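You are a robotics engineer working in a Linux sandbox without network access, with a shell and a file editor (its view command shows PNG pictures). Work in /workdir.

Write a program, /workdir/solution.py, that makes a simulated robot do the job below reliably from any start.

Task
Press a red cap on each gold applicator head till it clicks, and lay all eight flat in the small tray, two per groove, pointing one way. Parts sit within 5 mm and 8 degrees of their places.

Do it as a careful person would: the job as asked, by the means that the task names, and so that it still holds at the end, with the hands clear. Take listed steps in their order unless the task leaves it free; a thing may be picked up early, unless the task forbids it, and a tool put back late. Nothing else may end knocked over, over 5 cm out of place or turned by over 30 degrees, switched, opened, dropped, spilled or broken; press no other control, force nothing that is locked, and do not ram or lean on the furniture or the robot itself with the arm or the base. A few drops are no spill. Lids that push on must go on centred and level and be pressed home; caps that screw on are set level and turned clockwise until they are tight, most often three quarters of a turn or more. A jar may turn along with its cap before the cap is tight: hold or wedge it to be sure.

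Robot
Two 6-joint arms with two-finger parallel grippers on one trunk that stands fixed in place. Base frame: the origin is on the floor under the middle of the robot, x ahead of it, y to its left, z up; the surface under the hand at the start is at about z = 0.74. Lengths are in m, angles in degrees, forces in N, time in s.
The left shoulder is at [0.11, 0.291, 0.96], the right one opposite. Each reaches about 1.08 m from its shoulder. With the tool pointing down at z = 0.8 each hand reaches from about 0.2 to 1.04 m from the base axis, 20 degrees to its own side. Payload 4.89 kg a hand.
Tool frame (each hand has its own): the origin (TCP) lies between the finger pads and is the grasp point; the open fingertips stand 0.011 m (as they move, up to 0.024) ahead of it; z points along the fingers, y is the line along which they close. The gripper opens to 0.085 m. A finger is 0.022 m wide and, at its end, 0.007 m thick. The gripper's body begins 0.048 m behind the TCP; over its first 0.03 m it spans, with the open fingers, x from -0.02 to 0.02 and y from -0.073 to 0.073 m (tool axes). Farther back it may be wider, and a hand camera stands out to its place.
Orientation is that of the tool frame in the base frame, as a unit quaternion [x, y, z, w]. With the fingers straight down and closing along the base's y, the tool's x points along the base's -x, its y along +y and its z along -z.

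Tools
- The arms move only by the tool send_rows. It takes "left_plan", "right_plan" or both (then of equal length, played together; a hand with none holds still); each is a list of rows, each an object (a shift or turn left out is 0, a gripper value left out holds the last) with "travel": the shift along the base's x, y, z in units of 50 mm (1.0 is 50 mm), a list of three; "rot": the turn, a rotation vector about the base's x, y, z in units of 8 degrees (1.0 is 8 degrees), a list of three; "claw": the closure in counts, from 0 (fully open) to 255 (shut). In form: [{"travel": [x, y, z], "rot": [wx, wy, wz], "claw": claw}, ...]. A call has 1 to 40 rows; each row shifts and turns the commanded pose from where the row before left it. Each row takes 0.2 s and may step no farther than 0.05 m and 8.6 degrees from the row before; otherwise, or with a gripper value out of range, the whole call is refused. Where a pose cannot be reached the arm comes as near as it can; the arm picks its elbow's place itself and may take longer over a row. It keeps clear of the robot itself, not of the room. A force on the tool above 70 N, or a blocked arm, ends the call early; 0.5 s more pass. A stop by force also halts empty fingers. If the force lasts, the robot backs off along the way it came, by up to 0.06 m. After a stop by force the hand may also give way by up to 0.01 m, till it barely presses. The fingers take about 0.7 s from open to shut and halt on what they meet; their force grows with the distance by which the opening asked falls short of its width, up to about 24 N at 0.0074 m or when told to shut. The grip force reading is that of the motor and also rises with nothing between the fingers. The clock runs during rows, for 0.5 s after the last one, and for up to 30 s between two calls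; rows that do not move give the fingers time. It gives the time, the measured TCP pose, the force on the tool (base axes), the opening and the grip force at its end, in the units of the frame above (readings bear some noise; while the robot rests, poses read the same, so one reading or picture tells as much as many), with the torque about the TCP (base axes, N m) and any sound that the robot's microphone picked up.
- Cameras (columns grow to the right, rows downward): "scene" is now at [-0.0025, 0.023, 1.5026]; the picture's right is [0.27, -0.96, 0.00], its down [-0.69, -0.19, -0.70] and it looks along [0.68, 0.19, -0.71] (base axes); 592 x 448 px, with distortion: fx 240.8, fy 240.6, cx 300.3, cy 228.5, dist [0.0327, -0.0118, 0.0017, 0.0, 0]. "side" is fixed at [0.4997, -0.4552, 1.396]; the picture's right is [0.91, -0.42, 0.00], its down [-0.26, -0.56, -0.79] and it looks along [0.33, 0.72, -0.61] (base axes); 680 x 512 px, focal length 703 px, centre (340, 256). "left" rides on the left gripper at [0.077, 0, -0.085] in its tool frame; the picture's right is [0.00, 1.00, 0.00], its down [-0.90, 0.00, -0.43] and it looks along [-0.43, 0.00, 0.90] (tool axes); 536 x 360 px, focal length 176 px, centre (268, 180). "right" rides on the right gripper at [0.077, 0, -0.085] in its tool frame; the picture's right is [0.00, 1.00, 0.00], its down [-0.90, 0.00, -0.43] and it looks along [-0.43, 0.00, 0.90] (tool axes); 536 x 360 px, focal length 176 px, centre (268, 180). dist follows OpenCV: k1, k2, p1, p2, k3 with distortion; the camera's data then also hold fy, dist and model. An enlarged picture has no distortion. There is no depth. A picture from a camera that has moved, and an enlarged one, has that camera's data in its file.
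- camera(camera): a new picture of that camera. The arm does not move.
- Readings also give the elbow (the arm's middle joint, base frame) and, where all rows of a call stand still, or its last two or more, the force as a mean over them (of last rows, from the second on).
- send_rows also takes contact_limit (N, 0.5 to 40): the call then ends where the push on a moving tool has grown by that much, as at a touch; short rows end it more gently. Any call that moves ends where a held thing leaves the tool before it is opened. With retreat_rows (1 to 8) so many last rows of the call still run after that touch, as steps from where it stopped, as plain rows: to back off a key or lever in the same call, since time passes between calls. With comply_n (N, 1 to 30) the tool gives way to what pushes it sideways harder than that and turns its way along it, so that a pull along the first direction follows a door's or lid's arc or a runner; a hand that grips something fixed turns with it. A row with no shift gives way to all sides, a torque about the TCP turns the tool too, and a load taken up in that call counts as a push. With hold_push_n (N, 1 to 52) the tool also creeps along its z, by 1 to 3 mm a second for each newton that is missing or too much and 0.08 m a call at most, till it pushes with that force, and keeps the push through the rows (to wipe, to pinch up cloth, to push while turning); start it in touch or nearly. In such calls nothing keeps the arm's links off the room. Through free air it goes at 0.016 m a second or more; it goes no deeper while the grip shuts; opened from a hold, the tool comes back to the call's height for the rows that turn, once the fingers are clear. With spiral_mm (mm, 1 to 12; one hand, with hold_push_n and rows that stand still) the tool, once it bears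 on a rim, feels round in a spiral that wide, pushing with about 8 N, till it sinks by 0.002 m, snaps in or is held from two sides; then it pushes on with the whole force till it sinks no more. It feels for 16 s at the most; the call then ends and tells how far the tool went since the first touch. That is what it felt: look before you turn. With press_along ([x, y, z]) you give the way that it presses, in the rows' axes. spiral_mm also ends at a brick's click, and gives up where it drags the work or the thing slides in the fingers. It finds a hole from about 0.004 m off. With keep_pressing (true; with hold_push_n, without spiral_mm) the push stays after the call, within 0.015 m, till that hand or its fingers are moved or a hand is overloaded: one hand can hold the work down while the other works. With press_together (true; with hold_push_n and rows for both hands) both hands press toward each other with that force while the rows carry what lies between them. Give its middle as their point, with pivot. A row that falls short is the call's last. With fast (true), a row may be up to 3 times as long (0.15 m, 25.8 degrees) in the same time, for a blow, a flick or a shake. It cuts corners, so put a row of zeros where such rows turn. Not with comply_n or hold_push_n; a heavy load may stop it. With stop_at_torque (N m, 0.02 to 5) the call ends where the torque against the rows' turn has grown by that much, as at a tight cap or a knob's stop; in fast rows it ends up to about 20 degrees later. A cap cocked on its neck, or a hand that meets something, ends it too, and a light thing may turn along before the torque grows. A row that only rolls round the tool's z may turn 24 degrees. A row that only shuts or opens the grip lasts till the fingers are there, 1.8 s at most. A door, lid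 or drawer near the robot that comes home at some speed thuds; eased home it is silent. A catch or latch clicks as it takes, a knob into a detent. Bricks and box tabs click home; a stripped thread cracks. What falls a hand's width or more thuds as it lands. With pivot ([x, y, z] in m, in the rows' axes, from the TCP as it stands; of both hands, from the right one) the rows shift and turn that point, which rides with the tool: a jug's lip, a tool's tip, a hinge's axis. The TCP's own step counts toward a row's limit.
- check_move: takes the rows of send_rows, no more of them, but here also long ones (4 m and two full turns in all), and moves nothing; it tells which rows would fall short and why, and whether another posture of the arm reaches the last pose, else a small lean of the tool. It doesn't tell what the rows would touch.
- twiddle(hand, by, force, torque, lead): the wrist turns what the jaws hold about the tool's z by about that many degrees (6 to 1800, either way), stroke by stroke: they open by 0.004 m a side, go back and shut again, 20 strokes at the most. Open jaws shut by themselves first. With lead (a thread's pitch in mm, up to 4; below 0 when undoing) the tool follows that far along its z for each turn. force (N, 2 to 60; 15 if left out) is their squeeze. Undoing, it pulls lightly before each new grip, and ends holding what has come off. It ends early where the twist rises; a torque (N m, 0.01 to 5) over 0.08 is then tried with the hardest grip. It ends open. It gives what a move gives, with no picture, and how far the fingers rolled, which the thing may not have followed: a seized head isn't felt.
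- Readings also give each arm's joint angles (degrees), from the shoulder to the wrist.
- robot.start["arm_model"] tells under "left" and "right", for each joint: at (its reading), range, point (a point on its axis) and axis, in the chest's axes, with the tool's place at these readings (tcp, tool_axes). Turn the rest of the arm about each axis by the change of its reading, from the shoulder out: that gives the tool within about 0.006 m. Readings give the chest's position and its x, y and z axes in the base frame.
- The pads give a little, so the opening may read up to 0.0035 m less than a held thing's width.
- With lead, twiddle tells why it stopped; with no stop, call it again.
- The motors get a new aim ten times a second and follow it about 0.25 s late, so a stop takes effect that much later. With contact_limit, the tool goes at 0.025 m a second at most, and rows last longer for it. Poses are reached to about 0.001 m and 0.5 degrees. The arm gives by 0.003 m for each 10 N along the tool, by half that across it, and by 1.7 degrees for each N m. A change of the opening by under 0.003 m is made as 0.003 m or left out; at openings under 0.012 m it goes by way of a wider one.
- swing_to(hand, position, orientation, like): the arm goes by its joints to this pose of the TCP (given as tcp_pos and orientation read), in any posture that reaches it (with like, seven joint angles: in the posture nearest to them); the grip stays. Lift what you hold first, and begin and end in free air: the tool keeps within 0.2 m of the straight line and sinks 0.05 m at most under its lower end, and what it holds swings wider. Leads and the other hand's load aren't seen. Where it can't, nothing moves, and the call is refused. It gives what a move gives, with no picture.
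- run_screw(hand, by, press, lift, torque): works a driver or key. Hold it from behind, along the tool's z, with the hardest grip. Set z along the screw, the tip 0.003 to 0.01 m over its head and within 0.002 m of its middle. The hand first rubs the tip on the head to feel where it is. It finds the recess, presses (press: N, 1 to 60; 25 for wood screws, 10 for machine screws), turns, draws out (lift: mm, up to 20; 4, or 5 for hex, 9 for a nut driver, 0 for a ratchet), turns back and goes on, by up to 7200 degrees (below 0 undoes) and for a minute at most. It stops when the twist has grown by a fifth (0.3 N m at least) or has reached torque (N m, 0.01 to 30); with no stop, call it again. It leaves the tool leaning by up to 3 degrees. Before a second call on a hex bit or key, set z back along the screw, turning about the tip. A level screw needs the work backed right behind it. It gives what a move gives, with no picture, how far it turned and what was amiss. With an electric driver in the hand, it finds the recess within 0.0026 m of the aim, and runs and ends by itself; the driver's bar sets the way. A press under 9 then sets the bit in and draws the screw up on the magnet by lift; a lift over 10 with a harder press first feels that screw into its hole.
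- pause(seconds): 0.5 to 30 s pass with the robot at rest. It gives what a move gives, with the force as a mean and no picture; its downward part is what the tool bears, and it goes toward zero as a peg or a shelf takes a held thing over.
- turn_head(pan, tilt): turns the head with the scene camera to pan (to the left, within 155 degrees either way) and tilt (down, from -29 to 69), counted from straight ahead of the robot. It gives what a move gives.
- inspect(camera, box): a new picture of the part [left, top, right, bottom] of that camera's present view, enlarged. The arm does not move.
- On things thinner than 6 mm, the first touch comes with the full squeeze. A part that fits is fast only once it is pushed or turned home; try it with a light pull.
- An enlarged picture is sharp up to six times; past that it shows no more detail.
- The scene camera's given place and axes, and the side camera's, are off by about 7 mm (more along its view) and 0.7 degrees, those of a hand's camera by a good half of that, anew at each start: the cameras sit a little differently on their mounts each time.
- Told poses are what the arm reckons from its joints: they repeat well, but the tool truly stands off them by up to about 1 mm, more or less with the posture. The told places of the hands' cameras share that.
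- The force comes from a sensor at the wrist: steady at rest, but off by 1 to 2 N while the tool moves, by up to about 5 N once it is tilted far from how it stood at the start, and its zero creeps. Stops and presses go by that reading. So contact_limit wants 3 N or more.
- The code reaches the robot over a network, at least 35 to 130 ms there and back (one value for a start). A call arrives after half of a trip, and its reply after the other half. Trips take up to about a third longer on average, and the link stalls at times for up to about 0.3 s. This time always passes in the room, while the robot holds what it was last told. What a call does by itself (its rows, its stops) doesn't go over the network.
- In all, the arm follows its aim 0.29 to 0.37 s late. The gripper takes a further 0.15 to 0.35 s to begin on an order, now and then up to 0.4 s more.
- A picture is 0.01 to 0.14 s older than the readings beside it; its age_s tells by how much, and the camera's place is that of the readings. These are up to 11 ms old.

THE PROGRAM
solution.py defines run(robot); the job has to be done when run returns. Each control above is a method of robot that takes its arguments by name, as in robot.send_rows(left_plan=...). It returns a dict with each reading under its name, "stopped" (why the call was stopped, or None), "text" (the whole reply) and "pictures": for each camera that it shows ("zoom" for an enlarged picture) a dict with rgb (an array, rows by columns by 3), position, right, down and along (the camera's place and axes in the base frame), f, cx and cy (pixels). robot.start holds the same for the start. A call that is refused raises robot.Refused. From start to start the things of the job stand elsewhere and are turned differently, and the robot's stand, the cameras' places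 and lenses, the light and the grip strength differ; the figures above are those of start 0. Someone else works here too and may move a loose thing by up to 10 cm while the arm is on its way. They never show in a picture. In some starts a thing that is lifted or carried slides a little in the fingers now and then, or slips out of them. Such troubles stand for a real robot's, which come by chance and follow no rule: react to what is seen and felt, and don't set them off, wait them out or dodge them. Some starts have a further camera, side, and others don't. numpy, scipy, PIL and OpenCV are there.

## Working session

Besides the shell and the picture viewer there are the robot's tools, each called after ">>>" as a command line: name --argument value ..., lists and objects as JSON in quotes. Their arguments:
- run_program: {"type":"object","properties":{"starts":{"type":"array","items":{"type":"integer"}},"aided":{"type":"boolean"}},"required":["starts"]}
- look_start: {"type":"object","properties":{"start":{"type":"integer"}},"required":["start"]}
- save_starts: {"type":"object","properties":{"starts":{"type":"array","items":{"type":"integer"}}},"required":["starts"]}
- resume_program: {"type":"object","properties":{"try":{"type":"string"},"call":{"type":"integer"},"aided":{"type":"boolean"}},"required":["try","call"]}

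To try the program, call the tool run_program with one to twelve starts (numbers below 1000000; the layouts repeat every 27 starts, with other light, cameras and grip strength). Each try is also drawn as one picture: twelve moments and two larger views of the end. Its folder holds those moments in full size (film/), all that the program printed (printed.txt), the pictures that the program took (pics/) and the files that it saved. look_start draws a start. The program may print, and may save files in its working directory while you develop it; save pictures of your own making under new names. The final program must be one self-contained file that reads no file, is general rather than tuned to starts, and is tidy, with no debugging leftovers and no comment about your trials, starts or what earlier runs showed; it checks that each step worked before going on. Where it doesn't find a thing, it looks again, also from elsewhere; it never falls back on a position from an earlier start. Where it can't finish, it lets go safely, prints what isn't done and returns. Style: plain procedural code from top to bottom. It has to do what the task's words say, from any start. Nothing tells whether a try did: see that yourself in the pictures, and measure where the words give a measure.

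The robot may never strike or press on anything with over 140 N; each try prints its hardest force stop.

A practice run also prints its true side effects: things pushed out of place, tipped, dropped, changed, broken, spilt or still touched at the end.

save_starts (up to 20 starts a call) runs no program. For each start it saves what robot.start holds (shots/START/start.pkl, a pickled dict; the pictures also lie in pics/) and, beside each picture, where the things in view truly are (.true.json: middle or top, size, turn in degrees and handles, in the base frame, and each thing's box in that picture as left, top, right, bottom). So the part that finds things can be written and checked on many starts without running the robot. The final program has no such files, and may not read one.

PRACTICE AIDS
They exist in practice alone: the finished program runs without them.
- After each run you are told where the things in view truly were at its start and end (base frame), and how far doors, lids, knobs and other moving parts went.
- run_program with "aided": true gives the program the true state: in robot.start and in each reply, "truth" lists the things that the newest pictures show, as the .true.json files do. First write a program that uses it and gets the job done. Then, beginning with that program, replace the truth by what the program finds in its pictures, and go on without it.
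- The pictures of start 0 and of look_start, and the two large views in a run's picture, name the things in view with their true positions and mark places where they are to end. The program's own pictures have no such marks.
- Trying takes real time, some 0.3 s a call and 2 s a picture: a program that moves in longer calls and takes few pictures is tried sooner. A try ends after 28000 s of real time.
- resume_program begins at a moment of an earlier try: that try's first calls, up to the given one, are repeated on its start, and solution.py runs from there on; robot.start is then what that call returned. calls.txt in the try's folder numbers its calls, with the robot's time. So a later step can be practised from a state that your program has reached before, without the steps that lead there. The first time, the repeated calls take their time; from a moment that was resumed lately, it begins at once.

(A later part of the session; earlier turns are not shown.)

```bash
cd /workdir; ls; ls dev; wc -l dev/main.py; sed -n 1,420p dev/main.py
```

```text
a.png
b.png
dev
pics
runs
shots
show.py
solution.py
start0
build.sh
cal.pkl
col.py
faults.py
lg.sh
lib0.py
main.py
mont.py
mont2.py
ortho.py
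rep.py
shim.py
stat.py
stats.npy
t1.py
t10.py
t11.py
t12.py
t13.py
t14.py
t15.py
t16.py
t17.py
t18.py
t2.py
t3.py
t4.py
t5.py
t6.py
t7.py
t8.py
t9.py
v1.py
v2.py
v3.py
v4.py
vis0.py
1273 dev/main.py
"""Press a red cap on each of eight gold heads and lay them in the grooved tray.

The left arm does the work, guided by its hand camera. For each part it lifts a cap
out of its groove onto the table, slides a head into it, squeezes the two end to end
till they click, and lays them in an emptied groove. Every step is checked; after a
hitch the table is surveyed anew and the work goes on from what is seen.

Lengths are in m and angles in degrees; outline errors are in mm. Poses are 4x4
matrices. A part's frame sits in its middle, with x toward the tip or closed end,
y across its width and z through its thickness.
"""
import itertools
from types import SimpleNamespace

import cv2
import numpy as np
from scipy import ndimage
from scipy.optimize import least_squares, linear_sum_assignment
from scipy.spatial.transform import Rotation

COUNT = 8
LENGTH = {'head': 0.044, 'cap': 0.042, 'pair': 0.050}
WIDTH, THICKNESS = 0.031, 0.018
TRAY_HALF, TRAY_HEIGHT, GROOVE_FLOOR = np.array([0.1135, 0.0705]), 0.014, 0.003
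GROOVES, SLOT = np.array([-0.081, -0.027, 0.027, 0.081]), 0.0263
OPEN = 0.0853
CELL = 0.004
GRID = np.stack(np.meshgrid(np.arange(0.1, 1.4, CELL), np.arange(-0.6, 1.1, CELL), indexing='ij'), -1)
ON_PLANE, SLIDING, TIPPING, ANY_WAY = [0, 1, 5], [0, 1], [0, 1, 2, 4], [0, 1, 2, 3, 4, 5]
GOOD_FIT, POOR_FIT = 0.6, 1.1
MAX_STEPS, MAX_HITCHES = 160, 40


# ---------------------------------------------------------------- geometry

def frame(rotation=np.eye(3), position=(0, 0, 0)):
    pose = np.eye(4)
    pose[:3, :3], pose[:3, 3] = rotation, position
    return pose


def shift(x=0.0, y=0.0, z=0.0):
    return frame(position=(x, y, z))


def spin(vector):
    return frame(cv2.Rodrigues(np.radians(np.asarray(vector, float)))[0])


def turn(x=0.0, y=0.0, z=0.0):
    return spin((x, y, z))


def turn_between(first, second):
    return Rotation.from_matrix(second[:3, :3] @ first[:3, :3].T).as_rotvec(degrees=True)


def apply(pose, points):
    return np.asarray(points) @ pose[:3, :3].T + pose[:3, 3]


def inv(pose):
    return frame(pose[:3, :3].T, -pose[:3, 3] @ pose[:3, :3])


def norm(vector):
    return np.linalg.norm(vector, axis=-1)


def wrap(angle, period=360):
    return (angle + period / 2) % period - period / 2


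def yaw_of(pose):
    return np.degrees(np.arctan2(pose[1, 0], pose[0, 0]))


def lean_of(tool):
    """The turn that takes a tool pointing straight down to this tool's slant."""
    axis = np.array([tool[1, 2], -tool[0, 2], 0])
    return axis / max(norm(axis), 1e-9) * np.degrees(np.arccos(np.clip(-tool[2, 2], -1, 1)))


def pointing_down(position, yaw, pitch=0.0):
    return shift(*position) @ turn(z=yaw) @ turn(y=180 + pitch)


def corners(*ranges):
    return np.array(list(itertools.product(*ranges)), float)


def cells(points):
    index = np.round((np.asarray(points)[..., :2] - GRID[0, 0]) / CELL).astype(int)
    return tuple(np.moveaxis(np.clip(index, 0, np.array(GRID.shape[:2]) - 1), -1, 0))


# ---------------------------------------------------------------- shapes

def ovals(sections, power):
    """Points round oval sections, each given as (place, width, thickness) in mm."""
    angle = np.radians(np.arange(0, 360, 15))
    y, z = (np.sign(c) * np.abs(c) ** (2 / power) / 2 for c in (np.cos(angle), np.sin(angle)))
    return np.concatenate([np.c_[np.full(len(y), x), w * y, t * z] for x, w, t in sections]) / 1000


def tray_rim(inset, height):
    angle = np.radians([0, 30, 60, 90])
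    arc = TRAY_HALF - 0.007 + (0.007 - inset) * np.c_[np.cos(angle), np.sin(angle)]
    return np.concatenate([np.c_[arc * signs, np.full(4, height)] for signs in corners((-1, 1), (-1, 1))])


CAP = ovals([(-x, 30, 17) for x in (0, 14, 28, 42)], 2.6)
COLLAR = ovals([(0, 31, 18), (7.7, 31, 18)], 2.2)
NECK = ovals([(7.7, 27.3, 15.6), (13, 27.3, 15.6), (16, 25.5, 13.9)], 2.2)
TIP = ovals([(16, 19.6, 11.5), (23, 20.7, 12.1), (29.3, 20, 11.7), (34.5, 18, 10.5), (38.7, 14.8, 8.7),
             (41.5, 11, 6.5), (43.2, 6.9, 4), (44, 0, 0)], 2)
TRAY = np.r_[tray_rim(0, 0), tray_rim(0.0008, 0.0124)]


def new_part(kind, pose, out=0.0):
    """A head, a cap, the tray, or a pair whose head stands `out` short of home."""
    return SimpleNamespace(kind=kind, pose=pose, out=out, error=np.inf, mouth_known=False, clicked=False)


def length(part):
    return LENGTH[part.kind] + part.out


def pieces(part):
    """The part's convex pieces in the base frame, by colour."""
    if part.kind == 'tray':
        return {'white': [apply(part.pose, TRAY)]}
    base, end = (part.pose @ shift(sign * length(part) / 2) for sign in (-1, 1))
    found = {}
    if part.kind != 'head':
        found['red'] = [apply(end, CAP)]
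    if part.kind != 'cap':
        found['gold'] = [apply(base, COLLAR), apply(base, NECK)]
    if part.kind == 'head':
        found['white'] = [apply(base, TIP)]
    return found


def points_of(part):
    return np.concatenate([piece for group in pieces(part).values() for piece in group])


def lying(kind):
    """How a part lies on a level surface; a bare head rests on its collar and tip."""
    return shift(z=0.0068) @ turn(y=8.7) if kind == 'head' else shift(z=THICKNESS / 2)


def resting(kind):
    """All the ways a part can rest on a level surface: flat, on its narrow side, on end."""
    narrow = shift(z=0.012) @ turn(y=14) if kind == 'head' else shift(z=WIDTH / 2)
    ends = (-90, 90) if kind == 'pair' else (-90,)
    return [lying(kind), narrow @ turn(x=90)] + [shift(z=LENGTH[kind] / 2) @ turn(y=end) for end in ends]


def fingertip(gap):
    """How far the fingertips stand ahead of the TCP at this opening."""
    return np.sqrt(0.05715 ** 2 - (gap / 2 - 0.0055) ** 2) - 0.033


def tip_corners(gap, widest=None):
    half = (widest or gap) / 2 + 0.007
    return corners((-0.011, 0.011), (-half, -gap / 2, gap / 2, half), [fingertip(gap)])


def hand_boxes(gap):
    """Fingertips, fingers, links, body and camera as boxes in the tool frame."""
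    half, tip = gap / 2, fingertip(gap)
    return np.array([[(-0.011, -half - 0.007, tip - 0.006), (0.011, half + 0.007, tip)],
                     [(-0.011, -half - 0.013, tip - 0.038), (0.011, half + 0.013, tip - 0.006)],
                     [(-0.020, -half - 0.032, -0.060), (0.020, half + 0.032, tip - 0.038)],
                     [(-0.045, -0.073, -0.200), (0.045, 0.073, -0.060)],
                     [(0.045, -0.030, -0.125), (0.105, 0.030, -0.065)]])


HAND = np.concatenate([corners(*box.T) for box in hand_boxes(0.06)])


# ---------------------------------------------------------------- where things lie

def over_tray(job, points, margin=0.0):
    return (np.abs(apply(inv(job.tray.pose), points)[..., :2]) < TRAY_HALF + margin).all(-1)


def groove_of(job, part):
    return int(np.argmin(np.abs(GROOVES - (inv(job.tray.pose) @ part.pose)[0, 3])))


def in_groove(job, groove):
    return [part for part in job.parts if over_tray(job, part.pose[:3, 3]) and groove_of(job, part) == groove]


def slot_pose(job, groove, along):
    """A finished part in a groove, its gold end toward the tray's left."""
    return job.tray.pose @ shift(GROOVES[groove], along, GROOVE_FLOOR) @ turn(z=-90) @ lying('pair')


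def state_of(job, part):
    """'table' or 'groove' where it lies flat there, 'placed' when done, else 'astray'."""
    local = inv(job.tray.pose) @ part.pose @ inv(lying(part.kind))
    x, y, z = local[:3, 3]
    if local[2, 2] < np.cos(np.radians(7)):
        return 'astray'
    if not over_tray(job, part.pose[:3, 3]):
        return 'table' if abs(z) < 0.003 else 'astray'
    if (np.abs(GROOVES - x).min() > 0.0045 or abs(y) > 0.037 or abs(z - GROOVE_FLOOR) > 0.003
            or abs(wrap(yaw_of(local) + 90, 180)) > 7 or part.kind == 'head'):
        return 'astray'
    if part.kind == 'cap' or part.out > 0.004 or abs(wrap(yaw_of(local) + 90)) > 7:
        return 'groove'
    # The first part in a groove also has to leave room for the second.
    tolerance = 0.005 if len(in_groove(job, groove_of(job, part))) > 1 else 0.0035
    return 'placed' if abs(abs(y) - SLOT) < tolerance else 'groove'


def free_space(job, skipped):
    """For each cell of the table, the distance to the nearest thing or edge."""
    free = job.bare.astype(np.uint8)
    for part in job.parts + [job.tray]:
        if not any(part is other for other in skipped):
            cv2.fillConvexPoly(free, cv2.convexHull(np.c_[cells(points_of(part))[::-1]].astype(np.int32)), 0)
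    return cv2.distanceTransform(free, cv2.DIST_L2, 5) * CELL


def lane_width(space, places, yaw):
    """The free half-width along the lane that capping a head there takes up."""
    along = np.outer([-0.06, -0.03, 0, 0.025], turn(z=yaw)[:2, 0])
    return space[cells(np.asarray(places)[..., None, :2] + along)].min(-1)


def obstacles(job, part):
    """Points on the low things round a part."""
    found = [points_of(other) for other in job.parts if other is not part] + [job.clutter]
    if not over_tray(job, part.pose[:3, 3], 0.005):
        top = corners(*(np.linspace(-half, half, 40) for half in TRAY_HALF), [TRAY_HEIGHT])
        found.append(apply(job.tray.pose, top))
    found = np.concatenate(found)
    return found[norm(found[:, :2] - part.pose[:2, 3]) < 0.12]


def clearance(tool, gap, points):
    """How far the hand stays from these points; below zero where it would hit one."""
    boxes = hand_boxes(gap)
    local = apply(inv(tool), points)[:, None]
    beyond = np.maximum(boxes[:, 0] - local, local - boxes[:, 1])
    return (norm(np.maximum(beyond, 0)) + np.minimum(beyond.max(-1), 0)).min(initial=1.0)


def arm_posture(job, tool):
    """The forearm's end and the roll of the last joint for a pose of the tool."""
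    wrist = tool[:3, 3] - 0.242 * tool[:3, 2]
    offset = wrist[:2] - job.shoulder[:2]
    heading = np.arctan2(offset[1], offset[0]) + np.arcsin(min(1.0, 0.134 / norm(offset)))
    side = np.array([-np.sin(heading), np.cos(heading), 0])
    link = np.cross(tool[:3, 2], side)
    link /= norm(link)
    return wrist - 0.1 * link + 0.127 * side, np.degrees(np.arctan2(-link @ tool[:3, 1], -link @ tool[:3, 0]))


def room(job, tool):
    """What is left to the arm's limits, the wall and tall things; below zero it won't do."""
    forearm, roll = arm_posture(job, tool)
    reach = norm(forearm - job.shoulder)
    hand = apply(tool, HAND)
    height = hand[:, 2] - job.table
    normal, wall = job.wall
    tall = np.where(height < 0.31, 0.2 * height + job.to_tall[cells(hand)], 1.0)
    return min(0.814 - reach, reach - 0.17, (169 - abs(roll)) * 0.003, wall - forearm[:2] @ normal - 0.072,
               wall - (hand[:, :2] @ normal).max() - 0.015, tall.min() - 0.012, height[-8:].min() - 0.03)


# ---------------------------------------------------------------- moving

def tool_pose(job):
    return frame(Rotation.from_quat(job.reading['left_orientation']).as_matrix(), job.reading['left_tcp_pos'])


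def finger_gap(job):
    return job.reading['left_finger_gap']


def claw_for(gap):
    return float(np.clip((OPEN - gap) / 0.000333, 0, 255))


def rows_between(start, goal, step):
    offset, angle = goal[:3, 3] - start[:3, 3], turn_between(start, goal)
    count = max(1, int(np.ceil(max(norm(offset) / step, norm(angle) / 8.3))))
    return [{'travel': (offset / count / 0.05).tolist(), 'rot': (angle / count / 8).tolist()} for _ in range(count)]


def send(job, rows, **options):
    """Play rows; True if they ended at a touch that contact_limit asked to stop for."""
    for first in range(0, len(rows), 40):
        job.reading = job.robot.send_rows(left_plan=rows[first:first + 40], **options)
        stopped = job.reading['stopped']
        if job.held and finger_gap(job) < job.held.asked + 0.001:
            job.held = None
            raise RuntimeError('the part slipped out of the fingers')
        if stopped and (not options or 'left the tool' in stopped or 'blocked' in stopped):
            raise RuntimeError(stopped)
        if stopped:
            return True
    return False


def set_gap(job, gap):
    send(job, [{'claw': claw_for(gap)}])


def raised(job, tool, gap, straight_up=False):
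    """The pose drawn back till fingers and load clear everything low on the table."""
    top = max([job.table + 0.028] + [points_of(part)[:, 2].max() for part in job.parts]) + 0.007
    lowest = apply(tool, tip_corners(gap))[:, 2].min()
    if job.held:
        lowest = min(lowest, points_of(carried(job, tool))[:, 2].min())
    way = np.array([0, 0, 1.0]) if straight_up else -tool[:3, 2]
    return shift(*way * max(0.0, top - lowest) / way[2]) @ tool


def sweep(job, start, goal):
    """Poses from start to goal, turning the way round that the last joint allows."""
    leans = lean_of(start), lean_of(goal)
    level = [inv(spin(lean)) @ pose for lean, pose in zip(leans, (start, goal))]
    roll = arm_posture(job, goal)[1] - arm_posture(job, start)[1]
    yaw = roll + wrap(yaw_of(level[1]) - yaw_of(level[0]) - roll)
    offset = goal[:3, 3] - start[:3, 3]
    count = max(1, int(np.ceil(max(norm(offset) / 0.04, np.hypot(yaw, norm(leans[1] - leans[0])) / 8))))
    return [frame((spin(leans[0] + part * (leans[1] - leans[0])) @ turn(z=part * yaw) @ level[0])[:3, :3],
                  start[:3, 3] + part * offset) for part in np.arange(1, count + 1) / count]


def travel(job, goal, gap=None):
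    """Rise clear, then go to a pose by a way that keeps off the wall and tall things."""
    here = tool_pose(job)
    clear = raised(job, here, finger_gap(job), straight_up=job.held is not None)
    rows = rows_between(here, clear, 0.01) if clear[2, 3] > here[2, 3] + 0.001 else []
    paths = [sweep(job, clear, goal)]
    if min(room(job, pose) for pose in paths[0]) < min(0.0, room(job, clear), room(job, goal)):
        hub = np.r_[(job.tray.pose[:2, 3] * 4 + job.shoulder[:2]) / 5, max(clear[2, 3], goal[2, 3]) + 0.02]
        stops = [clear, frame(clear[:3, :3], hub), frame(goal[:3, :3], hub), goal]
        paths.append([pose for pair in zip(stops, stops[1:]) for pose in sweep(job, *pair)])
    path = [clear] + max(paths, key=lambda poses: min(room(job, pose) for pose in poses))
    onward = [row for pair in zip(path, path[1:]) for row in rows_between(*pair, 0.045)] + [{}]
    if gap is not None:
        onward[0]['claw'] = claw_for(gap)
    send(job, rows + onward)
    if norm(tool_pose(job)[:3, 3] - goal[:3, 3]) > 0.004:
        send(job, rows_between(tool_pose(job), goal, 0.02) + [{}])
    if norm(tool_pose(job)[:3, 3] - goal[:3, 3]) > 0.008:
        raise RuntimeError('the arm did not get to its pose')


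def descend(job, goal, slow=0.005):
    """Line up, then go down gently till there or a touch; returns how much is missing."""
    here = tool_pose(job)
    way = np.array([0, 0, 1.0]) if job.held else -goal[:3, 2]
    above = shift(*way * max(slow, (here[2, 3] - goal[2, 3]) / way[2])) @ goal
    near = shift(*way * slow) @ goal
    rows = rows_between(here, above, 0.005) + rows_between(above, near, 0.004) + rows_between(near, goal, 0.0012)
    touched = send(job, rows + [{}], contact_limit=4)
    missing = tool_pose(job)[2, 3] - goal[2, 3]
    if touched or missing > 0.0015:
        send(job, [{'travel': [0, 0, 0.0006 / 0.05]}, {}])
    return missing


def within_room(job, pose):
    """The pose, drawn toward the space before the shoulder as far as it has to be."""
    home = np.r_[job.shoulder[:2] + (0.45, -0.2), pose[2, 3]]
    options = [shift(*(home - pose[:3, 3]) * part) @ pose for part in np.arange(0, 1, 0.04)]
    return next((option for option in options if room(job, option) > 0.008), None)


# ---------------------------------------------------------------- seeing

def chroma(rgb):
    logs = np.log(cv2.GaussianBlur(rgb.astype(np.float32), (0, 0), 0.7) + 4)
    return logs[..., 0] - logs[..., 1], logs[..., 2] - logs[..., 1], logs[..., 1]


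def colour_cast(u, v):
    """The camera's tint, from the bluest large area in view, which is the table."""
    blue = v >= np.percentile(v, 94)
    for _ in range(3):
        middle = np.median(u[blue]), np.median(v[blue])
        off = np.hypot(u - middle[0], v - middle[1])
        blue = off <= max(0.07, off.min())
    return middle[0] + 0.215, middle[1] - 0.135


def camera_of(picture, mount):
    """A picture's camera, corrected by the mount's error (mm and degrees, camera axes)."""
    told = frame(np.c_[picture['right'], picture['down'], picture['along']], picture['position'])
    return SimpleNamespace(pose=told @ shift(*mount[:3] / 1000) @ spin(mount[3:]), f=picture['f'],
                           centre=np.array([picture['cx'], picture['cy']]) - 0.5, size=picture['rgb'].shape[1::-1])


def project(camera, points):
    local = (points - camera.pose[:3, 3]) @ camera.pose[:3, :3]
    return camera.centre + camera.f * local[..., :2] / np.maximum(local[..., 2:], 0.005)


def on_level(camera, pixels, height):
    rays = np.insert((pixels - camera.centre) / camera.f, 2, 1, axis=-1) @ camera.pose[:3, :3].T
    return camera.pose[:3, 3] + rays * (height - camera.pose[2, 3]) / np.minimum(rays[..., 2:], -0.05)


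def pixel_size(camera, point):
    return (point - camera.pose[:3, 3]) @ camera.pose[:3, 2] / camera.f


def sample(image, pixels):
    flat = cv2.remap(image.astype(np.float32), pixels.reshape(len(pixels), -1, 2).astype(np.float32), None,
                     cv2.INTER_LINEAR)
    return flat.reshape(pixels.shape[:-1] + image.shape[2:])
```

```bash
cd /workdir; sed -n 420,860p dev/main.py
```

```text
    return flat.reshape(pixels.shape[:-1] + image.shape[2:])


def grown(mask, radius):
    return cv2.distanceTransform((~mask).astype(np.uint8), cv2.DIST_L2, 3) <= radius


def silhouette(view, points):
    mask = np.zeros(view.camera.size[::-1], np.uint8)
    pixels = np.clip(np.round(project(view.camera, points)), -5000, 5000).astype(np.int32)
    return cv2.fillConvexPoly(mask, cv2.convexHull(pixels), 1) > 0


def look(job, points=None, border=0.0):
    """A picture enlarged round some points, with its pixels sorted by colour."""
    tool, gap = tool_pose(job), finger_gap(job)
    size = np.array(job.lens.size)
    low, high = np.zeros(2), size
    if points is not None:
        camera = SimpleNamespace(**dict(vars(job.lens), pose=tool @ job.lens.pose))
        pixels = np.clip(project(camera, points), 0, size)
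        needed = np.ptp(pixels, axis=0) + 2 * border / pixel_size(camera, points.mean(0))
        extent = size * np.clip((needed / size).max(), 1 / 6, 1)
        low = np.clip((pixels.min(0) + pixels.max(0) - extent) / 2, 0, size - extent)
        high = low + extent
    picture = job.robot.inspect(camera='left', box=[int(v) for v in np.r_[low, high]])['pictures']['zoom']
    view = SimpleNamespace(picture=picture, rgb=picture['rgb'], camera=camera_of(picture, job.mount))

    view.hidden = silhouette(view, apply(tool, corners((-0.04, 0.035), (-0.05, 0.05), (-0.06, -0.048))))
    half, tip = gap / 2, fingertip(gap)
    for side in (-1, 1):
        finger = corners((-0.012, 0.012), (side * (half - 0.001), side * (half + 0.014)), (tip - 0.04, tip + 0.001))
        link = corners((-0.019, 0.019), (side * half, side * (half + 0.03)), (-0.06, tip - 0.036))
        view.hidden |= silhouette(view, apply(tool, finger)) | silhouette(view, apply(tool, link))
    view.hidden[:2] = view.hidden[-2:] = view.hidden[:, :2] = view.hidden[:, -2:] = True

    u, v, light = chroma(view.rgb)
    shown = ~view.hidden
    if job.cast is None:
        job.cast = colour_cast(u[shown], v[shown])
    u, v = u - job.cast[0], v - job.cast[1]
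    view.table = (v - u > 0.18) & (v > 0.03) & shown
    level = np.median(light[view.table]) if view.table.sum() > 500 else np.percentile(light, 80) - 0.4
    r, g, b = np.moveaxis(view.rgb / np.exp((job.cast[0], 0, job.cast[1])), -1, 0)
    view.signals = {'red': r - g, 'gold': g - b, 'white': r - 0.5 * b}
    gold = (v < -0.2) & (u > -0.12) & (u < 0.15 - v)
    red = (u > 0.17) & (v > -0.2) & (ndimage.uniform_filter(r - g, 3) > 0.13 * np.exp(level)) & ~gold
    white = (v - u <= 0.18) & (v >= -0.2) & (u < 0.17) & (light > level - 0.7)
    view.masks = {colour: ndimage.binary_opening(mask & shown, np.ones((3, 3)))
                  for colour, mask in (('gold', gold), ('red', red), ('white', white))}
    return view


def outline(view, colour, mask, beyond):
    """Points on a mask's edge where `beyond` lies outside it, to a part of a pixel."""
    found = [np.zeros((0, 2))]
    contours = cv2.findContours(mask.astype(np.uint8), cv2.RETR_EXTERNAL, cv2.CHAIN_APPROX_NONE)[0]
    stride = max(1, sum(map(len, contours)) // 120)
    for contour in (c[:, 0].astype(float) for c in contours if len(c) >= 12):
        along = np.roll(contour, -3, 0) - np.roll(contour, 3, 0)
        normal = np.c_[-along[:, 1], along[:, 0]] / np.maximum(norm(along), 1e-6)[:, None]
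        contour, normal = contour[::stride], normal[::stride]
        profile = sample(view.signals[colour], contour[:, None] + np.linspace(-3, 3, 13)[:, None] * normal[:, None])
        profile -= profile[:, -1:]
        inside = np.clip(profile / np.maximum(profile[:, :3].max(1, keepdims=True), 1), 0, 1)
        edge = contour + (np.maximum.accumulate(inside[:, ::-1], 1).sum(1, keepdims=True) / 2 - 3.25) * normal
        found.append(edge[sample(beyond, contour + 3 * normal) > 0.5])
    found = np.concatenate(found)
    if len(found) > 3:
        found = found[outside_hull(found, found) > -1 - 0.02 * np.sqrt(mask.sum())]
    return found


def outside_hull(pixels, hull_of):
    hull = hull_of[cv2.convexHull(hull_of.astype(np.float32), returnPoints=False)[:, 0]]
    edges = np.roll(hull, -1, 0) - hull
    normals = np.c_[edges[:, 1], -edges[:, 0]] / np.maximum(norm(edges), 1e-9)[:, None]
    return (pixels @ normals.T - (hull @ normals.T).max(0)).max(1)


def trace(view, masks):
    """The free edges of a part's patches of colour, or None where too little shows."""
    covered = view.hidden | view.masks['red'] | view.masks['gold'] | masks.get('white', False)
    edges = {colour: outline(view, colour, mask, view.table if colour == 'white' else ~covered)
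             for colour, mask in masks.items()}
    if any(len(points) < 6 for colour, points in edges.items() if colour != 'white'):
        return None
    edges = {colour: points for colour, points in edges.items() if len(points)}
    middle = np.argwhere(np.any([masks[colour] for colour in edges], axis=0)).mean(0)[::-1]
    return SimpleNamespace(camera=view.camera, table=view.table, edges=edges, middle=middle)


def patch_at(mask, region, reach):
    """The patch that overlaps a region most, with its splinters, cut off beyond reach."""
    labels, count = ndimage.label(mask)
    near = grown(region, reach)
    overlap, inside, total = (np.bincount(labels[m], minlength=count + 1) for m in (region, near, mask))
    chosen = (inside > 0.9 * total) & (overlap > 0.5 * total)
    score = overlap + 0.1 * inside
    score[0] = 0
    chosen[score.argmax()], chosen[0] = True, False
    return chosen[labels] & near


def off_tray(job, view):
    return ~grown(silhouette(view, points_of(job.tray)), 0.003 / pixel_size(view.camera, job.tray.pose[:3, 3]))


def sight_of(job, view, part, slack):
    """The edges that belong to a part which lies within slack of its pose."""
    reach = slack / pixel_size(view.camera, part.pose[:3, 3])
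    if part.kind == 'tray':
        patch = patch_at(view.masks['white'], silhouette(view, points_of(part)), reach)
        edges = outline(view, 'white', patch, view.table)
        return SimpleNamespace(camera=view.camera, table=view.table, edges={'white': edges}) if len(edges) >= 25 else None
    masks = dict(view.masks, white=view.masks['white'] & off_tray(job, view))
    return trace(view, {colour: patch_at(masks[colour], silhouette(view, np.concatenate(group)), reach)
                        for colour, group in pieces(part).items()})


def misfits(sights, part):
    """How far each seen edge point lies outside the part's outline, in mm."""
    shapes, found = pieces(part), []
    for sight in sights:
        eye = sight.camera.pose[:3, 3]
        for colour, points in sight.edges.items():
            off = np.min([outside_hull(points, project(sight.camera, piece)) for piece in shapes[colour]], axis=0)
            if colour == 'red':
                # The end of a cap that faces the camera may look dark or grey instead of red.
                ends = shapes['red'][0][:24], shapes['red'][0][-24:]
                end = min(ends, key=lambda ring: norm(ring.mean(0) - eye))
                off = np.maximum(off, np.minimum(-outside_hull(points, project(sight.camera, end)), 0))
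            found.append(off * 1000 * pixel_size(sight.camera, part.pose[:3, 3]))
    return np.concatenate(found)


def error_of(sights, part):
    """The mean misfit of the outline, raised where bare table shows inside it."""
    shapes, bare = sum(pieces(part).values(), []), 0.0
    for sight in sights:
        inside = np.any([silhouette(sight, shape) for shape in shapes], axis=0)
        bare = max(bare, sight.table[inside].sum() / max(1, inside.sum()))
    return np.minimum(np.abs(misfits(sights, part)), 2.5).mean() + 10 * max(0.0, bare - 0.07)


def solve(residuals, count):
    """Robust least squares from zero, for unknowns in mm and degrees."""
    return least_squares(lambda x: residuals(x - 1), np.ones(count), loss='soft_l1', f_scale=0.3,
                         diff_step=1e-2, xtol=1e-3, ftol=1e-4, max_nfev=40).x - 1


def nudged(part, change, axes=np.eye(3)):
    """A copy of the part, shifted, turned and drawn out by seven numbers."""
    pose = frame(spin(axes @ change[3:6])[:3, :3] @ part.pose[:3, :3], part.pose[:3, 3] + axes @ change[:3] / 1000)
    return new_part(part.kind, pose, part.out + change[6] / 1000)


def fit(sights, part, freedoms, axes=np.eye(3)):
    """The part moved, in the given freedoms alone, onto its seen edges."""
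    spread = np.eye(7)[freedoms + [6] * (part.kind == 'pair' and not part.clicked)]
    change = solve(lambda x: np.r_[misfits(sights, nudged(part, x @ spread, axes)), 0.03 * x], len(spread))
    result = nudged(part, change @ spread, axes)
    result.out = max(result.out, 0.0)
    result.error = error_of(sights, result)
    return result


def refit(job, view, part, slack):
    """Follow a part on its surface from a rough pose; None where it doesn't show."""
    for reach in (slack, 0.003):
        sight = sight_of(job, view, part, reach)
        if sight is None:
            return None
        part = fit([sight], part, ON_PLANE)
    return part


def doubt(job, part):
    """The outline error, raised for poses in which a part is seldom found."""
    return part.error + 0.4 * (state_of(job, part) == 'astray')


def recognise(job, sights, kind):
    """The likeliest way a part lies or stands; given two views, leaning poses are tried too."""
    first = sights[0]
    place = on_level(first.camera, first.middle, job.table + 0.012)
    levels = [0.0] * (not over_tray(job, place, -0.01)) + [GROOVE_FLOOR, TRAY_HEIGHT] * int(over_tray(job, place, 0.01))
    fits = []
    for level, posture in itertools.product(levels, resting(kind)):
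        guesses = []
        for yaw in range(0, 180 if kind == 'cap' else 360, 20):
            guess = new_part(kind, shift(z=job.table + level) @ turn(z=yaw) @ posture)
            shown = np.concatenate([piece for colour in first.edges for piece in pieces(guess)[colour]])
            middle = (shown.min(0) + shown.max(0)) / 2
            guess.pose = shift(*on_level(first.camera, first.middle, middle[2]) - middle) @ guess.pose
            guesses.append((np.abs(misfits(sights, guess)).mean(), yaw, guess))
        fits += [fit(sights, guess, ON_PLANE) for _, _, guess in sorted(guesses)[:2]]
    if len(sights) > 1:
        leaning = [fit(sights, part, ANY_WAY) for part in sorted(fits, key=lambda part: part.error)[:8]]
        fits += [part for part in leaning if state_of(job, part) == 'astray']
    return min(fits, key=lambda part: doubt(job, part))


def find_tray(job, view):
    """The white slab of the tray's size with table all round it in a picture, or None."""
    def plausible(tray):
        shape = silhouette(view, points_of(tray))
        ring = grown(shape, 0.012 / pixel_size(view.camera, tray.pose[:3, 3])) & ~shape
        return tray.error < 2 and view.table[ring].sum() > 0.65 * ring.sum()

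    found = []
    whole = ndimage.binary_fill_holes(view.masks['white'])
    for contour in cv2.findContours(whole.astype(np.uint8), cv2.RETR_EXTERNAL, cv2.CHAIN_APPROX_NONE)[0]:
        rim = on_level(view.camera, contour[:, 0].astype(float), job.table + 0.012)[:, :2]
        centre, size, yaw = cv2.minAreaRect(rim.astype(np.float32))
        if np.abs(np.sort(size)[::-1] / TRAY_HALF / 2 - 1).max() < 0.35:
            before = yaw_of(job.tray.pose) if job.tray else 0.0
            yaw = before + wrap(yaw + 90 * (size[0] < size[1]) - before, 180)
            found.append(refit(job, view, new_part('tray', shift(*centre, job.table) @ turn(z=yaw)), 0.04))
    return min((tray for tray in found if tray and plausible(tray)), key=lambda tray: tray.error, default=None)


def patches(job, view, colour):
    """The patches of one colour and a part's size on the table or tray that are no known part."""
    # A glint may cut right across a part, so narrow pale stripes are bridged.
    glint = 0.003 / pixel_size(view.camera, on_level(view.camera, np.divide(view.camera.size, 2), job.table))
    bridged = ~grown(~grown(view.masks[colour], glint), glint) & grown(view.masks['white'], 2) & ~view.table
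    labels, count = ndimage.label(view.masks[colour] | bridged)
    ground, found = view.table | ~off_tray(job, view), []
    for label in range(1, count + 1):
        mask = labels == label
        pixels = np.argwhere(mask)[:, ::-1].astype(float)
        size = pixel_size(view.camera, on_level(view.camera, pixels.mean(0), job.table + 0.012))
        area = len(pixels) * size ** 2 * 1e6
        if not (60 < area < 1100 if colour == 'gold' else 220 < area < 4200):
            continue
        around = grown(mask, 0.014 / size) & ~(view.hidden | view.masks['red'] | view.masks['gold'])
        if ground[around].sum() < 0.4 * around.sum() or np.ptp(pixels, axis=0).max() * size > 0.06 + area * 2e-5:
            continue
        longest = (pixels - pixels.mean(0)) @ np.linalg.eigh(np.cov(pixels.T))[1][:, 1]
        for share in np.array_split(pixels[np.argsort(longest)].astype(int), max(1, int(area / 1300 + 0.35))):
            mask = np.zeros_like(mask)
            mask[share[:, 1], share[:, 0]] = True
            found.append(SimpleNamespace(mask=mask, size=size, whole=not (grown(mask, 0.01 / size) & view.hidden).any(),
                                         place=on_level(view.camera, share.mean(0), job.table + 0.012)))
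    return [patch for patch in found if unknown(job, patch)]


def unknown(job, patch):
    return all(norm(points_of(part)[:, :2] - patch.place[:2]).min() > 0.009 for part in job.parts)


def find_parts(job, view):
    """Add the heads, caps and pairs that a picture shows whole to those known."""
    def identify(kind, **found):
        masks = {colour: patch.mask for colour, patch in found.items()}
        if kind == 'head':
            masks['white'] = patch_at(view.masks['white'] & beside, grown(masks['gold'], 4), 0.03 / found['gold'].size)
        sight = trace(view, masks)
        return recognise(job, [sight], kind) if sight else new_part(kind, np.eye(4))

    beside = off_tray(job, view)
    golds, reds = (patches(job, view, colour) for colour in ('gold', 'red'))
    apart = np.array([[norm(gold.place - red.place) for red in reds] for gold in golds]).reshape(len(golds), len(reds))
    mates = {g: r for g, r in zip(*linear_sum_assignment(np.where(apart < 0.05, apart, 1.0))) if apart[g, r] < 0.05}
    groups = [(golds[g], reds[r]) for g, r in mates.items()]
    groups += [(gold, None) for g, gold in enumerate(golds) if g not in mates]
    groups += [(None, red) for r, red in enumerate(reds) if r not in mates.values()]
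    for gold, red in groups:
        if not all(patch.whole for patch in (gold, red) if patch) or not unknown(job, red or gold):
            continue
        parts = ([identify('head', gold=gold)] if gold else []) + ([identify('cap', red=red)] if red else [])
        if gold and red:
            pair = identify('pair', gold=gold, red=red)
            if pair.out < 0.024 and pair.error < np.mean([part.error for part in parts]) + 0.25:
                parts = [pair]
        job.parts += [part for part in parts if part.error < 1.6]


def map_table(job, views):
    """Chart the bare table, low and tall things on it, and the wall along its left edge."""
    level = np.dstack([GRID, np.full(GRID.shape[:2], job.table)])
    bare = np.zeros(GRID.shape[:2], bool)
    for view in views:
        mask = view.table.copy()
        for part in job.parts + [job.tray]:
            mask |= grown(silhouette(view, points_of(part)), 0.007 / pixel_size(view.camera, part.pose[:3, 3]))
        bare |= sample(mask & ~view.hidden, project(view.camera, level)) > 0.5
    labels = ndimage.label(ndimage.binary_opening(ndimage.binary_closing(bare, np.ones((3, 3))), np.ones((3, 3))))[0]
    bare = labels == np.bincount(labels[labels > 0]).argmax()
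    top = ndimage.binary_fill_holes(bare)
    behind_front = np.maximum.accumulate(top, axis=0)
    tall = np.maximum.accumulate(ndimage.binary_opening(behind_front & ~top, np.ones((9, 9))), axis=0)
    job.to_tall = (ndimage.distance_transform_edt(~tall) - ndimage.distance_transform_edt(tall)) * CELL
    job.bare = bare & ndimage.binary_erosion(top, iterations=8)
    low = GRID[top & ~bare]
    job.clutter = np.c_[low, np.full(len(low), job.table + 0.028)]
    hull = cv2.convexHull(GRID[top].astype(np.float32))[:, 0]
    edges = np.roll(hull, -1, 0) - hull
    left = np.argmax(-edges[:, 0] - 2 * np.abs(edges[:, 1]))
    normal = np.array([edges[left, 1], -edges[left, 0]]) / norm(edges[left])
    job.wall = normal, normal @ hull[left]


def seek_tray(job):
    """Look for the tray from high up, from one place after another."""
    ahead = job.shoulder[:2] + (0.44, -0.2)
    for offset, pitch in (((0, 0), 0), ((0.1, 0), -20), ((0, -0.25), -10), ((-0.12, 0), 10)):
        goal = pointing_down((*ahead + offset, job.table + 0.4), 0, pitch)
        here = tool_pose(job)
        path = [here, shift(z=0.03) @ here, frame(here[:3, :3], goal[:3, 3])]
        path += sweep(job, path[-1], goal)
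        rows = [row for pair in zip(path, path[1:]) for row in rows_between(*pair, 0.045)]
        send(job, rows + [{'claw': 0}, {}])
        view = look(job)
        tray = find_tray(job, view)
        if tray:
            job.tray = tray
            return view
    raise RuntimeError('the tray was not found')


def overlook(job, x, y, pitch):
    """A view from high up of the stretch of table at this offset from the tray."""
    middle = job.tray.pose[:3, 3] + (x, y, 0)
    goal = within_room(job, pointing_down(middle + (0, 0, 0.33), 90, pitch))
    if goal is not None:
        travel(job, goal, OPEN)
    return look(job, middle + corners((-0.3, 0.3), (-0.2, 0.2), [0]))


def survey(job, wide=False):
    """Find the tray and all parts anew, and chart the table."""
    view = overlook(job, 0, 0, 0)
    tray = find_tray(job, view)
    if tray is None:
        seek_tray(job)
    if tray is None or norm(tray.pose[:3, 3] - job.tray.pose[:3, 3]) > 0.04:
        job.tray = tray or job.tray
        view = overlook(job, 0, 0, 0)
    close = look(job, points_of(tray or job.tray), 0.04)
    job.tray = find_tray(job, close) or tray or job.tray
    job.parts, views = [], []
    find_parts(job, close)
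    others = [(0, 0.25, -15), (0, -0.25, 0)] + [(-0.15, -0.45, 0), (0.15, 0.15, 0), (0.15, -0.15, 0)] * wide
    for place in [None] + others:
        views.append(overlook(job, *place) if place else view)
        for patch in patches(job, views[-1], 'gold') + patches(job, views[-1], 'red'):
            if patch.whole and unknown(job, patch):
                find_parts(job, look(job, patch.place[None], 0.07))
    for part in job.parts:
        if part.kind == 'cap' and part.pose[2, 2] > 0.9 and part.pose[:3, 0] @ job.tray.pose[:3, 1] > 0:
            part.pose = part.pose @ turn(z=180)
    map_table(job, views)


def feel_table(job):
    """Touch a bare spot with shut fingers to learn the table's height."""
    space = np.minimum(free_space(job, []), 0.06) - 0.05 * norm(GRID - job.tray.pose[:2, 3])
    for cell in np.argsort(-space, axis=None)[:4000:10]:
        touch = pointing_down((*GRID.reshape(-1, 2)[cell], job.table + fingertip(0)), 0)
        if room(job, touch) > 0.02:
            travel(job, shift(z=0.04) @ touch, 0.0)
            missing = descend(job, shift(z=-0.008) @ touch, slow=0.014)
            if not 0.002 < missing < 0.013:
                break
            job.table += missing - 0.008
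            job.tray.pose[2, 3] = job.table
            return
    raise RuntimeError('the table was not felt where it should be')


def calibrate(job):
    """Find how the camera truly sits on the hand from several views of the tray."""
    def residuals(x):
        tray = nudged(job.tray, x[6:] @ np.eye(7)[ON_PLANE])
        for view, sight in seen:
            sight.camera = camera_of(view.picture, x[:6])
        return np.r_[misfits([sight for _, sight in seen], tray), x[3:6]]

    seen = []
    for yaw, pitch, height in ((0, 0, 0.09), (0, 20, 0.14), (-90, -15, 0.10), (-140, 0, 0.08), (-70, 10, 0.20),
                               (90, 20, 0.09), (135, 0, 0.08), (90, -12, 0.16)):
        goal = within_room(job, pointing_down(job.tray.pose[:3, 3] + (0, 0, height), yaw, pitch))
        if goal is not None:
            travel(job, goal, OPEN)
            view = look(job, points_of(job.tray), 0.02)
            seen.append((view, sight_of(job, view, job.tray, 0.03)))
    seen = [(view, sight) for view, sight in seen if sight]
    if len(seen) < 6:
        raise RuntimeError('the tray did not show in enough views')
    best = np.zeros(9)
    for _ in range(2):
        best = best + solve(lambda x: residuals(best + x), 9)
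    residuals(best)
    tray = nudged(job.tray, best[6:] @ np.eye(7)[ON_PLANE])
    if np.mean([error_of([sight], tray) for _, sight in seen]) > GOOD_FIT:
        raise RuntimeError('the views of the tray disagree')
    job.mount, job.tray = best[:6], tray


def follow_tray(job):
    """Measure the tray again from close by; what lies in it moves along."""
    tray = refit(job, look(job, points_of(job.tray), 0.015), job.tray, 0.015)
    if tray is None or tray.error > POOR_FIT or norm(points_of(tray) - points_of(job.tray)).max() > 0.012:
        raise RuntimeError('the tray is not where it was')
    for part in job.parts:
        if over_tray(job, part.pose[:3, 3]):
            part.pose = tray.pose @ inv(job.tray.pose) @ part.pose
    job.tray = tray


def find_mouth(view, cap):
    """Turn a cap's frame round if need be: its mouth shows dark and uneven, its closed end smooth."""
    eye = apply(inv(cap.pose), view.camera.pose[:3, 3])
    if (abs(eye[0]) - LENGTH['cap'] / 2) / norm(eye) < 0.2 or not view.table.any():
        return
    face = apply(cap.pose, ovals([(np.sign(eye[0]) * 21, width, width / 2) for width in (12, 16, 20, 23)], 2.4))
    blue = cv2.GaussianBlur(view.rgb[..., 2], (0, 0), 1)
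    dark, bright = np.percentile(sample(blue, project(view.camera, face)), (18, 85))
    if (dark ** 2 < 0.19 * bright * np.median(blue[view.table])) != (eye[0] < 0):
        cap.pose = cap.pose @ turn(z=180)
    cap.mouth_known = True


def examine(job, part):
    """Measure a part from close by, from two sides unless it plainly lies flat."""
    view = look(job, points_of(part), 0.018)
    found = refit(job, view, part, 0.012)
    if found is None:
        raise RuntimeError('a %s is not where it was' % part.kind)
    sights = [sight_of(job, view, found, 0.015)]
    if sights[0] and found.error > GOOD_FIT:
        found = min(found, recognise(job, sights, part.kind), key=lambda option: doubt(job, option))
    if sights[0] and not job.held and (found.error > GOOD_FIT or state_of(job, found) == 'astray'):
        about = shift(*found.pose[:3, 3])
        options = [about @ turn(z=angle) @ inv(about) @ shift(z=0.015) @ tool_pose(job) for angle in (90, -90, 50, -50)]
        aside = next((option for option in options if room(job, option) > 0), None)
        if aside is not None:
            travel(job, aside)
            sights.append(sight_of(job, look(job, points_of(found), 0.018), found, 0.015))
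```

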